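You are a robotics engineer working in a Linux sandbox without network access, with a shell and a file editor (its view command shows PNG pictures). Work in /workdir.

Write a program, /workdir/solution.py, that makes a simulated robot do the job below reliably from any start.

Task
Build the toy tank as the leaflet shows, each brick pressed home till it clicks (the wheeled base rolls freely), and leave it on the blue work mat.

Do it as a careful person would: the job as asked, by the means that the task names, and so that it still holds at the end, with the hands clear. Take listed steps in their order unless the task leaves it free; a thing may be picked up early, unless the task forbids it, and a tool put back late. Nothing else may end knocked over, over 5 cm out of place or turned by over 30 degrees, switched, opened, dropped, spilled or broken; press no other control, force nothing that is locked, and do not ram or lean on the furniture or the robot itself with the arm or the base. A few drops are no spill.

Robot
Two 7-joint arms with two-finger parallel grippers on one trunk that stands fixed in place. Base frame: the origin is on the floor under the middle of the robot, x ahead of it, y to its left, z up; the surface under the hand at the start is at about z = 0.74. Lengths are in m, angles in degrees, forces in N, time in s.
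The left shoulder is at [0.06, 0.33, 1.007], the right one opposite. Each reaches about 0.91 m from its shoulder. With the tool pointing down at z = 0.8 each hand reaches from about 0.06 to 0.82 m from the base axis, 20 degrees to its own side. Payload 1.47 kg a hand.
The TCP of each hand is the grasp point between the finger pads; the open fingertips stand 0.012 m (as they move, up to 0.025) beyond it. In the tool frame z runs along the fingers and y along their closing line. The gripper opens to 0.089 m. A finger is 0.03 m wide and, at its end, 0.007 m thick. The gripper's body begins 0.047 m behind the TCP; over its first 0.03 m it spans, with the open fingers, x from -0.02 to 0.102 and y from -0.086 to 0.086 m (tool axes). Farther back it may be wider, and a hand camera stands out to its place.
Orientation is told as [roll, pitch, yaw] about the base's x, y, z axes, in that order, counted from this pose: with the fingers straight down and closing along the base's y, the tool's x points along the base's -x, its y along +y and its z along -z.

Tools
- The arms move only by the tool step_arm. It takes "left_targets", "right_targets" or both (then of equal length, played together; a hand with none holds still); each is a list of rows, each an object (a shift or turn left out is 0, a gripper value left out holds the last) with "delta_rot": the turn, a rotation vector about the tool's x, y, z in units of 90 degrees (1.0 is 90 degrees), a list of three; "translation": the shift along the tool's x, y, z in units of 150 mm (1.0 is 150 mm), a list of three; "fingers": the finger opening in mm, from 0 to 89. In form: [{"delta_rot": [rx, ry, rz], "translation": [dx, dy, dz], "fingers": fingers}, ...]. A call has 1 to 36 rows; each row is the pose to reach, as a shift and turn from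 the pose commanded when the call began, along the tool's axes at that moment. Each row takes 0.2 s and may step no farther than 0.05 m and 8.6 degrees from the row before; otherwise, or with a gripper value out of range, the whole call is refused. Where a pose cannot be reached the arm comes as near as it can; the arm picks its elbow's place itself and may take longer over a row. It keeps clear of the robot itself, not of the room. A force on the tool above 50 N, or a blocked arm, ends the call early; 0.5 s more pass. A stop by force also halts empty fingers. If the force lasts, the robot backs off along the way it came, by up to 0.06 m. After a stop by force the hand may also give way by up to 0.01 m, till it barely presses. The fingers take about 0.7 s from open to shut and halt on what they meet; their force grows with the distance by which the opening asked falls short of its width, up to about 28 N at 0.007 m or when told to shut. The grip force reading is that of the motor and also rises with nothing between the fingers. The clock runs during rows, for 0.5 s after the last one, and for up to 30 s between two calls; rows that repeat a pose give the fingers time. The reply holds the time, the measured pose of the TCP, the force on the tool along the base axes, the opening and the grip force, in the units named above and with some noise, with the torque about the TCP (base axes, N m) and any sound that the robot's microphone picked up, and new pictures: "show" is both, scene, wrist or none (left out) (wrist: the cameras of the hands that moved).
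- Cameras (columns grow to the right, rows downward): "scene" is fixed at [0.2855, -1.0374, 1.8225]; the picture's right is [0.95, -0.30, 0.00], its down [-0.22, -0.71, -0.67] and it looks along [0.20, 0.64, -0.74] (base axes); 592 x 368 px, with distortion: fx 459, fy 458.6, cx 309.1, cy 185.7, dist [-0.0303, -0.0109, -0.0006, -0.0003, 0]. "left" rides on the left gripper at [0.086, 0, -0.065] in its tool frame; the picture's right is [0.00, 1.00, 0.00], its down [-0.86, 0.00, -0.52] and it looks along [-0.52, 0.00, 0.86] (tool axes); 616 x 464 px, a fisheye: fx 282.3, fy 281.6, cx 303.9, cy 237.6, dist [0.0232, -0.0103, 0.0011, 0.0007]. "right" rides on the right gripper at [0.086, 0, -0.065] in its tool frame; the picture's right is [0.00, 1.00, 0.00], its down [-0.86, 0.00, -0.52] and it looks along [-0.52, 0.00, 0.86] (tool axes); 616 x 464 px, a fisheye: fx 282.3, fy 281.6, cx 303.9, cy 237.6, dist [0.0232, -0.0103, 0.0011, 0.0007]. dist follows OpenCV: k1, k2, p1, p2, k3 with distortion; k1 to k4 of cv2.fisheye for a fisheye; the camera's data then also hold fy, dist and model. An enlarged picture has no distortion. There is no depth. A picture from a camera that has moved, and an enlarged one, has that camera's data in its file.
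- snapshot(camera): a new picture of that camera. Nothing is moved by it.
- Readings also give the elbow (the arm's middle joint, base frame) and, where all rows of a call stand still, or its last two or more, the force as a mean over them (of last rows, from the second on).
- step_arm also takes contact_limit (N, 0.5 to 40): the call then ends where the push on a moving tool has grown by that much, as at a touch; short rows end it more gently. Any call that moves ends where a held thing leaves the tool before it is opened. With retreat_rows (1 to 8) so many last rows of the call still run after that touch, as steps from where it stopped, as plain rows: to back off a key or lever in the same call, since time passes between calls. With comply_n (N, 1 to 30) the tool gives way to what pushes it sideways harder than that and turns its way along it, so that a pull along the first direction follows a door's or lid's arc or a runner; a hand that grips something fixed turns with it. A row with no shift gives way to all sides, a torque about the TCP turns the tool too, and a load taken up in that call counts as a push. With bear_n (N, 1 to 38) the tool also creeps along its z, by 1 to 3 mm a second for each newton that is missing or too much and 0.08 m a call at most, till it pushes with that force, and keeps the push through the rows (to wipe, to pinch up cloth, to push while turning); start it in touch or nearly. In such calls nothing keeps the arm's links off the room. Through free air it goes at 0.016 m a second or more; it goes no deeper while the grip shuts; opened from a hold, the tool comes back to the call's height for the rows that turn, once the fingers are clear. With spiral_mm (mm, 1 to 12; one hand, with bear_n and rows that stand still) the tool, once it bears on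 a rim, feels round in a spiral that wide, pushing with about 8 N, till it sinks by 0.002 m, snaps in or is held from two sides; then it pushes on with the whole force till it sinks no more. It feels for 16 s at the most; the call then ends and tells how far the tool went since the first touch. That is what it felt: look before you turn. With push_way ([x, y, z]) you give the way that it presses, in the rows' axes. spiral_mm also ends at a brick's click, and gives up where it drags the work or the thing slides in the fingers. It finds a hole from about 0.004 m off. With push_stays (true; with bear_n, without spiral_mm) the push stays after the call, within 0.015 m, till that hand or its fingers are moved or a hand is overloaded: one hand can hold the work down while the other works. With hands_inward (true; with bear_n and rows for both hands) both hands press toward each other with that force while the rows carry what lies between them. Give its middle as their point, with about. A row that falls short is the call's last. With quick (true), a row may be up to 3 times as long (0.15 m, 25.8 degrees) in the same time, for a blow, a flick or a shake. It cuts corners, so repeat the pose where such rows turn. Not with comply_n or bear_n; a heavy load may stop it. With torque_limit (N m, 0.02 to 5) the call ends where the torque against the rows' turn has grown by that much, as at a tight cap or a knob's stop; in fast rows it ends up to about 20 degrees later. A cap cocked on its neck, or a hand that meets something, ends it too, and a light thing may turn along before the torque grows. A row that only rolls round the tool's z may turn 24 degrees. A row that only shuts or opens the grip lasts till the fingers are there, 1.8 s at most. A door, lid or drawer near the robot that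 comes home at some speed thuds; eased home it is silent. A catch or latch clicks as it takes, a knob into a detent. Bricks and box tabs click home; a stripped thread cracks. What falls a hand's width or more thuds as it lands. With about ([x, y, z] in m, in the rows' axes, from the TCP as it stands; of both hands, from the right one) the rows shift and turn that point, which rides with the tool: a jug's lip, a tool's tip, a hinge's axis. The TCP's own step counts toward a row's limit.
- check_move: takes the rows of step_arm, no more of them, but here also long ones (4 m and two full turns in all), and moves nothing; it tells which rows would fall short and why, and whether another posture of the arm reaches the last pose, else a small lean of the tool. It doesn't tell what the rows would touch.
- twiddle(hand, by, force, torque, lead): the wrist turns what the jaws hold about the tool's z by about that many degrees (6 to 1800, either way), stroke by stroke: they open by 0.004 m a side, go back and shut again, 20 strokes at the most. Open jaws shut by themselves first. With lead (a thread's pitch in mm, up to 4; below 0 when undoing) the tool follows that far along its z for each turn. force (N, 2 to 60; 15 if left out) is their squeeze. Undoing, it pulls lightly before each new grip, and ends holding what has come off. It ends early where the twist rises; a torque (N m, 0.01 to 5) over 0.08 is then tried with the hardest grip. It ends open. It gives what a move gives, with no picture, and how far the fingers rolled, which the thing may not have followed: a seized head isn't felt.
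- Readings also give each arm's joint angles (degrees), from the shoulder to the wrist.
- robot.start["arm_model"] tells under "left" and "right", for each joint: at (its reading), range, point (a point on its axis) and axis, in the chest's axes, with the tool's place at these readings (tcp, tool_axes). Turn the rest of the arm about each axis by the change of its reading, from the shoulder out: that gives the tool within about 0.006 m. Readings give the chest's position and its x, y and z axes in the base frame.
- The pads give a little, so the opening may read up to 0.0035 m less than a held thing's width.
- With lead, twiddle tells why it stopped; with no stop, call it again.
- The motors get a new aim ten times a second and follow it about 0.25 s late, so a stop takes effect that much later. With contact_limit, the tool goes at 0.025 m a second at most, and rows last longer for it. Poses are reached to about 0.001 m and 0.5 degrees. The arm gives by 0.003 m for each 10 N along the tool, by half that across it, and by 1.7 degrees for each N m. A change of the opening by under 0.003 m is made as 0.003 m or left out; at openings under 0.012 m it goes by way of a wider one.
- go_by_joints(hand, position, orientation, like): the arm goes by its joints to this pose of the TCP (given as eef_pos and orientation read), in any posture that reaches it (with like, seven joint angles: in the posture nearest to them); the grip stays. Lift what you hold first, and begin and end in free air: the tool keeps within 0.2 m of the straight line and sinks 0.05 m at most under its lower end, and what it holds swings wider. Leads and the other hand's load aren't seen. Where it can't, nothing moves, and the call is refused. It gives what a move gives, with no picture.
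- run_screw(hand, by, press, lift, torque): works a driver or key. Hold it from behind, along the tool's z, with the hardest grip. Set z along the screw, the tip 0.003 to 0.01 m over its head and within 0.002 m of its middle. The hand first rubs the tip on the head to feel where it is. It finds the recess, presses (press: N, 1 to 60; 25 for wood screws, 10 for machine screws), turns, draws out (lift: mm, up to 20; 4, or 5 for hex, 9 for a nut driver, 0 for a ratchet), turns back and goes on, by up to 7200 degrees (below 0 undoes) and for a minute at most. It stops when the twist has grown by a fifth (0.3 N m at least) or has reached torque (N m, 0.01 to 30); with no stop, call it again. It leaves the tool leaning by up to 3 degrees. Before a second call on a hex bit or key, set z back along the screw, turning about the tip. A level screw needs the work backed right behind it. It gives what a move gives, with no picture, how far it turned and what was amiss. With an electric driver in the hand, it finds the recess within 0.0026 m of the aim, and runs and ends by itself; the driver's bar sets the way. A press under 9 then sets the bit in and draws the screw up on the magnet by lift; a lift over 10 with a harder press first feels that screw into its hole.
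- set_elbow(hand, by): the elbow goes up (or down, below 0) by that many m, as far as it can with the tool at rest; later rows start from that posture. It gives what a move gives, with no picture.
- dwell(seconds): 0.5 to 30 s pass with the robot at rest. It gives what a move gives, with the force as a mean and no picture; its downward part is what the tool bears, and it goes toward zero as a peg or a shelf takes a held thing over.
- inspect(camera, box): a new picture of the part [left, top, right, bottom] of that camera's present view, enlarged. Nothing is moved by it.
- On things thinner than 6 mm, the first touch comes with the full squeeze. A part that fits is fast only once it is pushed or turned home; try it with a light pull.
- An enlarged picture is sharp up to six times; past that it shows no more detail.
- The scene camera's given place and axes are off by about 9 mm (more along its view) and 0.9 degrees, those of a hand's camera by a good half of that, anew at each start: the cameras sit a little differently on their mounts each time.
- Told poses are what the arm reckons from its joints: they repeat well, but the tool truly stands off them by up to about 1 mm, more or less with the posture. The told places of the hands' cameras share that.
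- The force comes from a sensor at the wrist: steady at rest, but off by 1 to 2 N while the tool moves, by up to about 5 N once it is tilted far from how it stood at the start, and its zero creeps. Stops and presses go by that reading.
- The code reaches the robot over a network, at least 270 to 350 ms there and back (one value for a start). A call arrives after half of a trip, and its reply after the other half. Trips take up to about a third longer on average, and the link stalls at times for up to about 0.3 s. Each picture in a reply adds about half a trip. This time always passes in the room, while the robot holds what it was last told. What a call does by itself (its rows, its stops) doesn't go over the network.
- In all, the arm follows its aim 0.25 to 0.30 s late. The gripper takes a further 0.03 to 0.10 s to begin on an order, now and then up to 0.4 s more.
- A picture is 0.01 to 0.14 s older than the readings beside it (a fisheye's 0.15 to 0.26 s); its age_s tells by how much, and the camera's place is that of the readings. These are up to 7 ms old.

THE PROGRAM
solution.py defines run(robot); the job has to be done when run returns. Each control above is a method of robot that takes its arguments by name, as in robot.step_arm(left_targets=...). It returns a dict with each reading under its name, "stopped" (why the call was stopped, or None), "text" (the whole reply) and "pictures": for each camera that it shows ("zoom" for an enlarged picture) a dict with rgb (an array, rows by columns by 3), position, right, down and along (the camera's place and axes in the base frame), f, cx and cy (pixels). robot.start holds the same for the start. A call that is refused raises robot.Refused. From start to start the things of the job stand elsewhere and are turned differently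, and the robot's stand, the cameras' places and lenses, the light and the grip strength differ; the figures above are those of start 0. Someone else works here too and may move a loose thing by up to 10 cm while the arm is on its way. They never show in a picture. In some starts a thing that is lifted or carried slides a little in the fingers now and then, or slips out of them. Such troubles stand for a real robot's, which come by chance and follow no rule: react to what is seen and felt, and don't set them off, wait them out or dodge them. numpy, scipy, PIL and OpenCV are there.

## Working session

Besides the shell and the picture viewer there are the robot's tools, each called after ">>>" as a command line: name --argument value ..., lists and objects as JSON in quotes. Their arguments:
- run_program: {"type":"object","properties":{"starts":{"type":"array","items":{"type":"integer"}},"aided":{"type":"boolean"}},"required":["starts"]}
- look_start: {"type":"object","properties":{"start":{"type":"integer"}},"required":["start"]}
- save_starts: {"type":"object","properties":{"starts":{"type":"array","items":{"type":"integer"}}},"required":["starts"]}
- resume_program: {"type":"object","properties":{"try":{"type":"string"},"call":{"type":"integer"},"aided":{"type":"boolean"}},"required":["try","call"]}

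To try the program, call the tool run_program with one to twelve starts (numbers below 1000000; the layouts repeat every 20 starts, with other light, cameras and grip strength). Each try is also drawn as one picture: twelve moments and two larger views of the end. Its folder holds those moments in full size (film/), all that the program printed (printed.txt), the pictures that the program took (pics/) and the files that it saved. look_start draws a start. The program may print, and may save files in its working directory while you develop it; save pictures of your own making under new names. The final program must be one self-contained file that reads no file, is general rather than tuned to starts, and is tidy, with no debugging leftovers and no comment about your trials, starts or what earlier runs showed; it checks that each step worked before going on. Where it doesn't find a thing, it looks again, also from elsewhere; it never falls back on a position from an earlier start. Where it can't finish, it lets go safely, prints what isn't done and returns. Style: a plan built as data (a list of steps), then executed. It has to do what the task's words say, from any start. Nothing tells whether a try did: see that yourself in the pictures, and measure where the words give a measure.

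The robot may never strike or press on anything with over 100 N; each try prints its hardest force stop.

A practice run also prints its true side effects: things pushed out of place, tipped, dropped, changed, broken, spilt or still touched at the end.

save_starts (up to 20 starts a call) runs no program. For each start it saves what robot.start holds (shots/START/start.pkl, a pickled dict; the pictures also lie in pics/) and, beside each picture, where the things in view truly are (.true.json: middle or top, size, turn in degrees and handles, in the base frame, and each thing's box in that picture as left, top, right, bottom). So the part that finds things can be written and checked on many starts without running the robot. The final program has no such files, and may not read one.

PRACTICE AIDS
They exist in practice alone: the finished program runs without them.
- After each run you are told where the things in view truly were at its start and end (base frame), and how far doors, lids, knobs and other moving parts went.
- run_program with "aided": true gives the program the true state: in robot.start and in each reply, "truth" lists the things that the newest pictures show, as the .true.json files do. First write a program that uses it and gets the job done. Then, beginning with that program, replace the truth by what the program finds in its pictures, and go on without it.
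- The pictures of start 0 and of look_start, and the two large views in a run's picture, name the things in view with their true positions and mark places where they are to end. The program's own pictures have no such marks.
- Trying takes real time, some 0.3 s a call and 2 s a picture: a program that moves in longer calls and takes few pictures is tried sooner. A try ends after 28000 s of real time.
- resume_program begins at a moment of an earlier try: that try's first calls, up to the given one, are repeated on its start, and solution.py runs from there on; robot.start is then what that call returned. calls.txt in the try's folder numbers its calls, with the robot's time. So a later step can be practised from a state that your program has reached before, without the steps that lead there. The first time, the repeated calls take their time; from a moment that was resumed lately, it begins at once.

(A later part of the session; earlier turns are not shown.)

>>> run_program --starts '[0,1,3,4,5,6,7,8,9,10]'

```text
start 0: the program ran to its end; ended at 145 s after 93 calls; force stops 0; side effects: none; picture: runs/019_start0/film.png
truly, at the start (base frame, m): blue work mat top [0.55, -0.05, 0.742], turned -90.0 degrees; dark grey wheeled base middle [0.597, -0.353, 0.758], turned -108.0 degrees; black two-by-six building plate middle [0.627, 0.261, 0.745], turned -118.0 degrees; black two-by-six building plate middle [0.474, 0.16, 0.745], turned -174.0 degrees; black two-by-six building plate middle [0.407, -0.54, 0.745], turned -137.0 degrees; green two-by-six brick middle [0.494, 0.366, 0.752], turned 10.0 degrees; green two-by-six brick middle [0.46, 0.25, 0.752], turned -108.0 degrees; yellow round brick middle [0.404, 0.291, 0.752], turned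 81.0 degrees; yellow round brick middle [0.372, -0.111, 0.752], turned 147.0 degrees; green two-by-four sloped brick middle [0.758, 0.2, 0.752], turned 133.0 degrees; beige two-by-four building plate middle [0.468, -0.423, 0.745], turned 150.0 degrees; grey round brick middle [0.586, 0.146, 0.752], turned -159.0 degrees; light green two-by-four sloped brick middle [0.365, 0.051, 0.752], turned -152.0 degrees; light green two-by-four brick middle [0.499, 0.54, 0.752], turned -86.0 degrees; brown round brick middle [0.567, -0.241, 0.752], turned 120.0 degrees; dark grey one-by-eight brick middle [0.383, -0.33, 0.752], turned 70.0 degrees
truly, at the end (base frame, m): blue work mat top [0.55, -0.05, 0.742], turned -90.0 degrees; dark grey wheeled base middle [0.597, -0.353, 0.758], turned -108.0 degrees; black two-by-six building plate middle [0.627, 0.261, 0.745], turned -118.0 degrees; black two-by-six building plate middle [0.474, 0.16, 0.745], turned -174.0 degrees; black two-by-six building plate middle [0.407, -0.54, 0.745], turned -137.0 degrees; green two-by-six brick middle [0.494, 0.366, 0.752], turned 10.0 degrees; green two-by-six brick middle [0.46, 0.25, 0.752], turned -108.0 degrees; yellow round brick middle [0.404, 0.291, 0.752], turned 81.0 degrees; yellow round brick middle [0.372, -0.111, 0.752], turned 147.0 degrees; green two-by-four sloped brick middle [0.758, 0.2, 0.752], turned 133.0 degrees; beige two-by-four building plate middle [0.468, -0.423, 0.745], turned 150.0 degrees; grey round brick middle [0.586, 0.146, 0.752], turned -159.0 degrees; light green two-by-four sloped brick middle [0.365, 0.051, 0.752], turned -152.0 degrees; light green two-by-four brick middle [0.499, 0.54, 0.752], turned -86.0 degrees; brown round brick middle [0.567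, -0.241, 0.752], turned 120.0 degrees; dark grey one-by-eight brick middle [0.383, -0.33, 0.752], turned 70.0 degrees
14 48 202.20248460769653

start 1: the program ran to its end; ended at 141 s after 80 calls; force stops 0; side effects: none; picture: runs/019_start1/film.png
truly, at the start (base frame, m): blue work mat top [0.6, 0.0, 0.742], turned -90.0 degrees; dark grey wheeled base middle [0.545, -0.279, 0.758], turned 31.0 degrees; black two-by-six building plate middle [0.599, 0.473, 0.745], turned -172.0 degrees; black two-by-six building plate middle [0.58, 0.204, 0.745], turned 61.0 degrees; black two-by-six building plate middle [0.409, -0.117, 0.745], turned 97.0 degrees; green two-by-six brick middle [0.696, 0.349, 0.752], turned 148.0 degrees; green two-by-six brick middle [0.449, 0.165, 0.752], turned 16.0 degrees; yellow round brick middle [0.417, 0.327, 0.752], turned 35.0 degrees; yellow round brick middle [0.461, -0.434, 0.752], turned 139.0 degrees; green two-by-four sloped brick middle [0.667, 0.224, 0.752], turned -134.0 degrees; beige two-by-four building plate middle [0.545, -0.449, 0.745], turned -152.0 degrees; grey round brick middle [0.487, 0.346, 0.752], turned -27.0 degrees; light green two-by-four sloped brick middle [0.711, -0.221, 0.752], turned -29.0 degrees; light green two-by-four brick middle [0.418, 0.417, 0.752], turned 110.0 degrees; brown round brick middle [0.436, -0.026, 0.752], turned 103.0 degrees; dark grey one-by-eight brick middle [0.42, -0.247, 0.752], turned 96.0 degrees
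truly, at the end (base frame, m): blue work mat top [0.6, 0.0, 0.742], turned -90.0 degrees; dark grey wheeled base middle [0.545, -0.279, 0.758], turned 31.0 degrees; black two-by-six building plate middle [0.599, 0.473, 0.745], turned -172.0 degrees; black two-by-six building plate middle [0.58, 0.204, 0.745], turned 61.0 degrees; black two-by-six building plate middle [0.409, -0.117, 0.745], turned 97.0 degrees; green two-by-six brick middle [0.696, 0.349, 0.752], turned 148.0 degrees; green two-by-six brick middle [0.449, 0.165, 0.752], turned 16.0 degrees; yellow round brick middle [0.417, 0.327, 0.752], turned 35.0 degrees; yellow round brick middle [0.461, -0.434, 0.752], turned 139.0 degrees; green two-by-four sloped brick middle [0.667, 0.224, 0.752], turned -134.0 degrees; beige two-by-four building plate middle [0.545, -0.449, 0.745], turned -152.0 degrees; grey round brick middle [0.487, 0.346, 0.752], turned -27.0 degrees; light green two-by-four sloped brick middle [0.711, -0.221, 0.752], turned -29.0 degrees; light green two-by-four brick middle [0.418, 0.417, 0.752], turned 110.0 degrees; brown round brick middle [0.436, -0.026, 0.752], turned 103.0 degrees; dark grey one-by-eight brick middle [0.42, -0.247, 0.752], turned 96.0 degrees
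20 12 173.44021081924438

start 3: the program ran to its end; ended at 177 s after 100 calls; force stops 0; side effects: none; picture: runs/019_start3/film.png
truly, at the start (base frame, m): blue work mat top [0.55, -0.15, 0.742], turned -90.0 degrees; dark grey wheeled base middle [0.654, -0.408, 0.758], turned 161.0 degrees; black two-by-six building plate middle [0.526, 0.368, 0.745], turned 159.0 degrees; black two-by-six building plate middle [0.533, 0.252, 0.745], turned -70.0 degrees; black two-by-six building plate middle [0.392, -0.118, 0.746], turned 36.0 degrees; green two-by-six brick middle [0.66, 0.2, 0.752], turned -171.0 degrees; green two-by-six brick middle [0.502, 0.076, 0.752], turned -94.0 degrees; yellow round brick middle [0.376, 0.229, 0.752], turned 95.0 degrees; yellow round brick middle [0.409, -0.511, 0.752], turned -36.0 degrees; green two-by-four sloped brick middle [0.456, 0.25, 0.752], turned 25.0 degrees; beige two-by-four building plate middle [0.494, -0.632, 0.745], turned -76.0 degrees; grey round brick middle [0.647, 0.253, 0.752], turned 128.0 degrees; light green two-by-four sloped brick middle [0.518, -0.351, 0.752], turned -172.0 degrees; light green two-by-four brick middle [0.427, 0.15, 0.752], turned 174.0 degrees; brown round brick middle [0.621, -0.537, 0.752], turned 52.0 degrees; dark grey one-by-eight brick middle [0.442, -0.318, 0.752], turned -58.0 degrees
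truly, at the end (base frame, m): blue work mat top [0.55, -0.15, 0.742], turned -90.0 degrees; dark grey wheeled base middle [0.654, -0.408, 0.758], turned 161.0 degrees; black two-by-six building plate middle [0.526, 0.368, 0.745], turned 159.0 degrees; black two-by-six building plate middle [0.533, 0.252, 0.745], turned -70.0 degrees; black two-by-six building plate middle [0.392, -0.118, 0.746], turned 36.0 degrees; green two-by-six brick middle [0.66, 0.2, 0.752], turned -171.0 degrees; green two-by-six brick middle [0.502, 0.076, 0.752], turned -94.0 degrees; yellow round brick middle [0.376, 0.229, 0.752], turned 95.0 degrees; yellow round brick middle [0.409, -0.511, 0.752], turned -36.0 degrees; green two-by-four sloped brick middle [0.456, 0.25, 0.752], turned 25.0 degrees; beige two-by-four building plate middle [0.494, -0.632, 0.745], turned -76.0 degrees; grey round brick middle [0.647, 0.253, 0.752], turned 128.0 degrees; light green two-by-four sloped brick middle [0.518, -0.351, 0.752], turned -172.0 degrees; light green two-by-four brick middle [0.427, 0.15, 0.752], turned 174.0 degrees; brown round brick middle [0.621, -0.537, 0.752], turned 52.0 degrees; dark grey one-by-eight brick middle [0.442, -0.318, 0.752], turned -58.0 degrees
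20 568 223.35013389587402

start 4: the program ran to its end; ended at 214 s after 113 calls; force stops 0; side effects: none; picture: runs/019_start4/film.png
truly, at the start (base frame, m): blue work mat top [0.55, 0.0, 0.742], turned -90.0 degrees; dark grey wheeled base middle [0.605, -0.283, 0.758], turned -70.0 degrees; black two-by-six building plate middle [0.575, 0.434, 0.745], turned 43.0 degrees; black two-by-six building plate middle [0.413, 0.064, 0.747], turned 5.0 degrees; black two-by-six building plate middle [0.534, -0.071, 0.747], turned -51.0 degrees; green two-by-six brick middle [0.392, 0.552, 0.752], turned 46.0 degrees; green two-by-six brick middle [0.641, 0.207, 0.752], turned -58.0 degrees; yellow round brick middle [0.555, 0.209, 0.752], turned 27.0 degrees; yellow round brick middle [0.366, -0.252, 0.752], turned -40.0 degrees; green two-by-four sloped brick middle [0.482, 0.202, 0.752], turned 97.0 degrees; beige two-by-four building plate middle [0.474, -0.363, 0.745], turned 89.0 degrees; grey round brick middle [0.483, 0.369, 0.752], turned 71.0 degrees; light green two-by-four sloped brick middle [0.404, -0.46, 0.752], turned 139.0 degrees; light green two-by-four brick middle [0.756, 0.307, 0.752], turned -50.0 degrees; brown round brick middle [0.556, -0.417, 0.752], turned 46.0 degrees; dark grey one-by-eight brick middle [0.362, -0.147, 0.752], turned -72.0 degrees
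truly, at the end (base frame, m): blue work mat top [0.55, 0.0, 0.742], turned -90.0 degrees; dark grey wheeled base middle [0.605, -0.283, 0.758], turned -70.0 degrees; black two-by-six building plate middle [0.575, 0.434, 0.745], turned 43.0 degrees; black two-by-six building plate middle [0.413, 0.064, 0.747], turned 5.0 degrees; black two-by-six building plate middle [0.534, -0.071, 0.747], turned -51.0 degrees; green two-by-six brick middle [0.392, 0.552, 0.752], turned 46.0 degrees; green two-by-six brick middle [0.641, 0.207, 0.752], turned -58.0 degrees; yellow round brick middle [0.555, 0.209, 0.752], turned 27.0 degrees; yellow round brick middle [0.366, -0.252, 0.752], turned -40.0 degrees; green two-by-four sloped brick middle [0.482, 0.202, 0.752], turned 97.0 degrees; beige two-by-four building plate middle [0.474, -0.363, 0.745], turned 89.0 degrees; grey round brick middle [0.483, 0.369, 0.752], turned 71.0 degrees; light green two-by-four sloped brick middle [0.404, -0.46, 0.752], turned 139.0 degrees; light green two-by-four brick middle [0.756, 0.307, 0.752], turned -50.0 degrees; brown round brick middle [0.556, -0.417, 0.752], turned 46.0 degrees; dark grey one-by-eight brick middle [0.362, -0.147, 0.752], turned -72.0 degrees
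TROUBLE the left camera could not be calibrated
13 0 237.62287259101868

start 5: the program ran to its end; ended at 188 s after 102 calls; force stops 0; side effects: none; picture: runs/019_start5/film.png
truly, at the start (base frame, m): blue work mat top [0.45, -0.15, 0.742], turned -90.0 degrees; dark grey wheeled base middle [0.563, -0.482, 0.758], turned -173.0 degrees; black two-by-six building plate middle [0.387, 0.265, 0.745], turned 99.0 degrees; black two-by-six building plate middle [0.413, 0.113, 0.745], turned -134.0 degrees; black two-by-six building plate middle [0.298, -0.364, 0.745], turned 39.0 degrees; green two-by-six brick middle [0.556, 0.158, 0.752], turned -102.0 degrees; green two-by-six brick middle [0.532, 0.03, 0.752], turned -9.0 degrees; yellow round brick middle [0.255, -0.277, 0.752], turned 140.0 degrees; yellow round brick middle [0.308, -0.298, 0.752], turned -6.0 degrees; green two-by-four sloped brick middle [0.326, 0.125, 0.752], turned 19.0 degrees; beige two-by-four building plate middle [0.449, -0.612, 0.745], turned 46.0 degrees; grey round brick middle [0.325, 0.344, 0.752], turned 112.0 degrees; light green two-by-four sloped brick middle [0.452, -0.355, 0.752], turned -98.0 degrees; light green two-by-four brick middle [0.464, 0.246, 0.752], turned -154.0 degrees; brown round brick middle [0.386, -0.47, 0.752], turned 155.0 degrees; dark grey one-by-eight brick middle [0.267, -0.144, 0.752], turned -123.0 degrees
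truly, at the end (base frame, m): blue work mat top [0.45, -0.15, 0.742], turned -90.0 degrees; dark grey wheeled base middle [0.563, -0.482, 0.758], turned -173.0 degrees; black two-by-six building plate middle [0.387, 0.265, 0.745], turned 99.0 degrees; black two-by-six building plate middle [0.413, 0.113, 0.745], turned -134.0 degrees; black two-by-six building plate middle [0.298, -0.364, 0.745], turned 39.0 degrees; green two-by-six brick middle [0.556, 0.158, 0.752], turned -102.0 degrees; green two-by-six brick middle [0.532, 0.03, 0.752], turned -9.0 degrees; yellow round brick middle [0.255, -0.277, 0.752], turned 140.0 degrees; yellow round brick middle [0.308, -0.298, 0.752], turned -6.0 degrees; green two-by-four sloped brick middle [0.326, 0.125, 0.752], turned 19.0 degrees; beige two-by-four building plate middle [0.449, -0.612, 0.745], turned 46.0 degrees; grey round brick middle [0.325, 0.344, 0.752], turned 112.0 degrees; light green two-by-four sloped brick middle [0.452, -0.355, 0.752], turned -98.0 degrees; light green two-by-four brick middle [0.464, 0.246, 0.752], turned -154.0 degrees; brown round brick middle [0.386, -0.47, 0.752], turned 155.0 degrees; dark grey one-by-eight brick middle [0.267, -0.144, 0.752], turned -123.0 degrees
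TROUBLE the left camera could not be calibrated
12 0 216.67481350898743

start 6: the program ran to its end; ended at 163 s after 94 calls; force stops 0; side effects: none; picture: runs/019_start6/film.png
truly, at the start (base frame, m): blue work mat top [0.55, 0.0, 0.742], turned -90.0 degrees; dark grey wheeled base middle [0.619, -0.326, 0.758], turned -12.0 degrees; black two-by-six building plate middle [0.646, 0.464, 0.745], turned 162.0 degrees; black two-by-six building plate middle [0.497, 0.239, 0.745], turned 91.0 degrees; black two-by-six building plate middle [0.344, -0.182, 0.745], turned -74.0 degrees; green two-by-six brick middle [0.541, 0.383, 0.752], turned -77.0 degrees; green two-by-six brick middle [0.396, 0.212, 0.752], turned -165.0 degrees; yellow round brick middle [0.382, 0.443, 0.752], turned -113.0 degrees; yellow round brick middle [0.605, -0.447, 0.752], turned 105.0 degrees; green two-by-four sloped brick middle [0.409, 0.332, 0.752], turned 180.0 degrees; beige two-by-four building plate middle [0.378, -0.341, 0.745], turned 159.0 degrees; grey round brick middle [0.381, 0.028, 0.752], turned 51.0 degrees; light green two-by-four sloped brick middle [0.548, -0.219, 0.752], turned 57.0 degrees; light green two-by-four brick middle [0.49, 0.541, 0.752], turned -7.0 degrees; brown round brick middle [0.627, -0.208, 0.752], turned -76.0 degrees; dark grey one-by-eight brick middle [0.435, -0.223, 0.752], turned 116.0 degrees
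truly, at the end (base frame, m): blue work mat top [0.55, 0.0, 0.742], turned -90.0 degrees; dark grey wheeled base middle [0.619, -0.326, 0.758], turned -12.0 degrees; black two-by-six building plate middle [0.646, 0.464, 0.745], turned 162.0 degrees; black two-by-six building plate middle [0.497, 0.239, 0.745], turned 91.0 degrees; black two-by-six building plate middle [0.344, -0.182, 0.745], turned -74.0 degrees; green two-by-six brick middle [0.541, 0.383, 0.752], turned -77.0 degrees; green two-by-six brick middle [0.396, 0.212, 0.752], turned -165.0 degrees; yellow round brick middle [0.382, 0.443, 0.752], turned -113.0 degrees; yellow round brick middle [0.605, -0.447, 0.752], turned 105.0 degrees; green two-by-four sloped brick middle [0.409, 0.332, 0.752], turned 180.0 degrees; beige two-by-four building plate middle [0.378, -0.341, 0.745], turned 159.0 degrees; grey round brick middle [0.381, 0.028, 0.752], turned 51.0 degrees; light green two-by-four sloped brick middle [0.548, -0.219, 0.752], turned 57.0 degrees; light green two-by-four brick middle [0.49, 0.541, 0.752], turned -7.0 degrees; brown round brick middle [0.627, -0.208, 0.752], turned -76.0 degrees; dark grey one-by-eight brick middle [0.435, -0.223, 0.752], turned 116.0 degrees
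21 28 197.79686331748962

start 7: the program ran to its end; ended at 137 s after 80 calls; force stops 0; side effects: none; picture: runs/019_start7/film.png
truly, at the start (base frame, m): blue work mat top [0.6, -0.1, 0.742], turned -90.0 degrees; dark grey wheeled base middle [0.615, -0.509, 0.758], turned -5.0 degrees; black two-by-six building plate middle [0.53, 0.483, 0.745], turned -16.0 degrees; black two-by-six building plate middle [0.637, 0.124, 0.745], turned -87.0 degrees; black two-by-six building plate middle [0.529, -0.37, 0.745], turned 159.0 degrees; green two-by-six brick middle [0.609, 0.275, 0.752], turned -85.0 degrees; green two-by-six brick middle [0.694, 0.265, 0.752], turned -105.0 degrees; yellow round brick middle [0.487, 0.09, 0.752], turned 170.0 degrees; yellow round brick middle [0.588, -0.591, 0.752], turned -78.0 degrees; green two-by-four sloped brick middle [0.55, 0.322, 0.752], turned -13.0 degrees; beige two-by-four building plate middle [0.751, -0.368, 0.745], turned -100.0 degrees; grey round brick middle [0.46, 0.242, 0.752], turned -110.0 degrees; light green two-by-four sloped brick middle [0.415, -0.307, 0.752], turned 39.0 degrees; light green two-by-four brick middle [0.564, 0.119, 0.752], turned -31.0 degrees; brown round brick middle [0.488, -0.468, 0.752], turned -108.0 degrees; dark grey one-by-eight brick middle [0.437, -0.029, 0.752], turned 76.0 degrees
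truly, at the end (base frame, m): blue work mat top [0.6, -0.1, 0.742], turned -90.0 degrees; dark grey wheeled base middle [0.615, -0.509, 0.758], turned -5.0 degrees; black two-by-six building plate middle [0.53, 0.483, 0.745], turned -16.0 degrees; black two-by-six building plate middle [0.637, 0.124, 0.745], turned -87.0 degrees; black two-by-six building plate middle [0.529, -0.37, 0.745], turned 159.0 degrees; green two-by-six brick middle [0.609, 0.275, 0.752], turned -85.0 degrees; green two-by-six brick middle [0.694, 0.265, 0.752], turned -105.0 degrees; yellow round brick middle [0.487, 0.09, 0.752], turned 170.0 degrees; yellow round brick middle [0.588, -0.591, 0.752], turned -78.0 degrees; green two-by-four sloped brick middle [0.55, 0.322, 0.752], turned -13.0 degrees; beige two-by-four building plate middle [0.751, -0.368, 0.745], turned -100.0 degrees; grey round brick middle [0.46, 0.242, 0.752], turned -110.0 degrees; light green two-by-four sloped brick middle [0.415, -0.307, 0.752], turned 39.0 degrees; light green two-by-four brick middle [0.564, 0.119, 0.752], turned -31.0 degrees; brown round brick middle [0.488, -0.468, 0.752], turned -108.0 degrees; dark grey one-by-eight brick middle [0.437, -0.029, 0.752], turned 76.0 degrees
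19 0 171.35314464569092

start 8: the program ran to its end; ended at 159 s after 78 calls; force stops 0; side effects: none; picture: runs/019_start8/film.png
truly, at the start (base frame, m): blue work mat top [0.5, -0.1, 0.742], turned -90.0 degrees; dark grey wheeled base middle [0.652, -0.411, 0.758], turned -26.0 degrees; black two-by-six building plate middle [0.617, 0.111, 0.745], turned 67.0 degrees; black two-by-six building plate middle [0.37, 0.051, 0.745], turned -118.0 degrees; black two-by-six building plate middle [0.332, -0.233, 0.745], turned -145.0 degrees; green two-by-six brick middle [0.452, 0.184, 0.752], turned -8.0 degrees; green two-by-six brick middle [0.5, 0.104, 0.752], turned -19.0 degrees; yellow round brick middle [0.287, 0.136, 0.752], turned -134.0 degrees; yellow round brick middle [0.453, -0.419, 0.752], turned -137.0 degrees; green two-by-four sloped brick middle [0.32, -0.093, 0.752], turned -110.0 degrees; beige two-by-four building plate middle [0.531, -0.535, 0.745], turned -128.0 degrees; grey round brick middle [0.477, 0.311, 0.752], turned -32.0 degrees; light green two-by-four sloped brick middle [0.512, -0.309, 0.752], turned 111.0 degrees; light green two-by-four brick middle [0.388, 0.398, 0.752], turned -110.0 degrees; brown round brick middle [0.4, -0.333, 0.752], turned 124.0 degrees; dark grey one-by-eight brick middle [0.373, -0.535, 0.752], turned -102.0 degrees
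truly, at the end (base frame, m): blue work mat top [0.5, -0.1, 0.742], turned -90.0 degrees; dark grey wheeled base middle [0.652, -0.411, 0.758], turned -26.0 degrees; black two-by-six building plate middle [0.617, 0.111, 0.745], turned 67.0 degrees; black two-by-six building plate middle [0.37, 0.051, 0.745], turned -118.0 degrees; black two-by-six building plate middle [0.332, -0.233, 0.745], turned -145.0 degrees; green two-by-six brick middle [0.452, 0.184, 0.752], turned -8.0 degrees; green two-by-six brick middle [0.5, 0.104, 0.752], turned -19.0 degrees; yellow round brick middle [0.287, 0.136, 0.752], turned -134.0 degrees; yellow round brick middle [0.453, -0.419, 0.752], turned -137.0 degrees; green two-by-four sloped brick middle [0.32, -0.093, 0.752], turned -110.0 degrees; beige two-by-four building plate middle [0.531, -0.535, 0.745], turned -128.0 degrees; grey round brick middle [0.477, 0.311, 0.752], turned -32.0 degrees; light green two-by-four sloped brick middle [0.512, -0.309, 0.752], turned 111.0 degrees; light green two-by-four brick middle [0.388, 0.398, 0.752], turned -110.0 degrees; brown round brick middle [0.4, -0.333, 0.752], turned 124.0 degrees; dark grey one-by-eight brick middle [0.373, -0.535, 0.752], turned -102.0 degrees
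TROUBLE the left camera could not be calibrated
9 0 181.3413553237915

start 9: the program ran to its end; ended at 170 s after 85 calls; force stops 0; side effects: none; picture: runs/019_start9/film.png
truly, at the start (base frame, m): blue work mat top [0.6, -0.05, 0.742], turned -90.0 degrees; dark grey wheeled base middle [0.654, -0.375, 0.758], turned 160.0 degrees; black two-by-six building plate middle [0.616, 0.202, 0.745], turned -4.0 degrees; black two-by-six building plate middle [0.429, 0.089, 0.745], turned -11.0 degrees; black two-by-six building plate middle [0.603, -0.236, 0.745], turned 115.0 degrees; green two-by-six brick middle [0.687, 0.127, 0.752], turned 36.0 degrees; green two-by-six brick middle [0.654, 0.271, 0.752], turned -164.0 degrees; yellow round brick middle [0.438, -0.244, 0.752], turned 162.0 degrees; yellow round brick middle [0.719, -0.244, 0.752], turned -118.0 degrees; green two-by-four sloped brick middle [0.545, 0.407, 0.752], turned -19.0 degrees; beige two-by-four building plate middle [0.468, -0.412, 0.745], turned -13.0 degrees; grey round brick middle [0.47, -0.097, 0.752], turned 10.0 degrees; light green two-by-four sloped brick middle [0.416, -0.038, 0.752], turned -63.0 degrees; light green two-by-four brick middle [0.466, 0.372, 0.752], turned 112.0 degrees; brown round brick middle [0.423, -0.101, 0.752], turned 15.0 degrees; dark grey one-by-eight brick middle [0.483, -0.282, 0.752], turned -94.0 degrees
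truly, at the end (base frame, m): blue work mat top [0.6, -0.05, 0.742], turned -90.0 degrees; dark grey wheeled base middle [0.654, -0.375, 0.758], turned 160.0 degrees; black two-by-six building plate middle [0.616, 0.202, 0.745], turned -4.0 degrees; black two-by-six building plate middle [0.429, 0.089, 0.745], turned -11.0 degrees; black two-by-six building plate middle [0.603, -0.236, 0.745], turned 115.0 degrees; green two-by-six brick middle [0.687, 0.127, 0.752], turned 36.0 degrees; green two-by-six brick middle [0.654, 0.271, 0.752], turned -164.0 degrees; yellow round brick middle [0.438, -0.244, 0.752], turned 162.0 degrees; yellow round brick middle [0.719, -0.244, 0.752], turned -118.0 degrees; green two-by-four sloped brick middle [0.545, 0.407, 0.752], turned -19.0 degrees; beige two-by-four building plate middle [0.468, -0.412, 0.745], turned -13.0 degrees; grey round brick middle [0.47, -0.097, 0.752], turned 10.0 degrees; light green two-by-four sloped brick middle [0.416, -0.038, 0.752], turned -63.0 degrees; light green two-by-four brick middle [0.466, 0.372, 0.752], turned 112.0 degrees; brown round brick middle [0.423, -0.101, 0.752], turned 15.0 degrees; dark grey one-by-eight brick middle [0.483, -0.282, 0.752], turned -94.0 degrees
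TROUBLE the left camera could not be calibrated
12 0 189.71595978736877

start 10: the program ran to its end; ended at 204 s after 106 calls; force stops 0; side effects: none; picture: runs/019_start10/film.png
truly, at the start (base frame, m): blue work mat top [0.5, -0.1, 0.742], turned -90.0 degrees; dark grey wheeled base middle [0.593, -0.414, 0.758], turned -7.0 degrees; black two-by-six building plate middle [0.383, 0.347, 0.745], turned 156.0 degrees; black two-by-six building plate middle [0.344, -0.02, 0.745], turned -64.0 degrees; black two-by-six building plate middle [0.3, -0.38, 0.745], turned -87.0 degrees; green two-by-six brick middle [0.614, 0.091, 0.752], turned 98.0 degrees; green two-by-six brick middle [0.521, 0.085, 0.752], turned 62.0 degrees; yellow round brick middle [0.466, 0.263, 0.752], turned -146.0 degrees; yellow round brick middle [0.462, -0.312, 0.752], turned 7.0 degrees; green two-by-four sloped brick middle [0.426, 0.183, 0.752], turned 144.0 degrees; beige two-by-four building plate middle [0.447, -0.523, 0.745], turned 94.0 degrees; grey round brick middle [0.322, 0.165, 0.752], turned 5.0 degrees; light green two-by-four sloped brick middle [0.526, -0.262, 0.752], turned -76.0 degrees; light green two-by-four brick middle [0.63, 0.251, 0.752], turned 128.0 degrees; brown round brick middle [0.399, -0.296, 0.752], turned -32.0 degrees; dark grey one-by-eight brick middle [0.398, -0.587, 0.752], turned -84.0 degrees
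truly, at the end (base frame, m): blue work mat top [0.5, -0.1, 0.742], turned -90.0 degrees; dark grey wheeled base middle [0.593, -0.414, 0.758], turned -7.0 degrees; black two-by-six building plate middle [0.383, 0.347, 0.745], turned 156.0 degrees; black two-by-six building plate middle [0.344, -0.02, 0.745], turned -64.0 degrees; black two-by-six building plate middle [0.3, -0.38, 0.745], turned -87.0 degrees; green two-by-six brick middle [0.614, 0.091, 0.752], turned 98.0 degrees; green two-by-six brick middle [0.521, 0.085, 0.752], turned 62.0 degrees; yellow round brick middle [0.466, 0.263, 0.752], turned -146.0 degrees; yellow round brick middle [0.462, -0.312, 0.752], turned 7.0 degrees; green two-by-four sloped brick middle [0.426, 0.183, 0.752], turned 144.0 degrees; beige two-by-four building plate middle [0.447, -0.523, 0.745], turned 94.0 degrees; grey round brick middle [0.322, 0.165, 0.752], turned 5.0 degrees; light green two-by-four sloped brick middle [0.526, -0.262, 0.752], turned -76.0 degrees; light green two-by-four brick middle [0.63, 0.251, 0.752], turned 128.0 degrees; brown round brick middle [0.399, -0.296, 0.752], turned -32.0 degrees; dark grey one-by-eight brick middle [0.398, -0.587, 0.752], turned -84.0 degrees
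20 149 229.69735312461853
```

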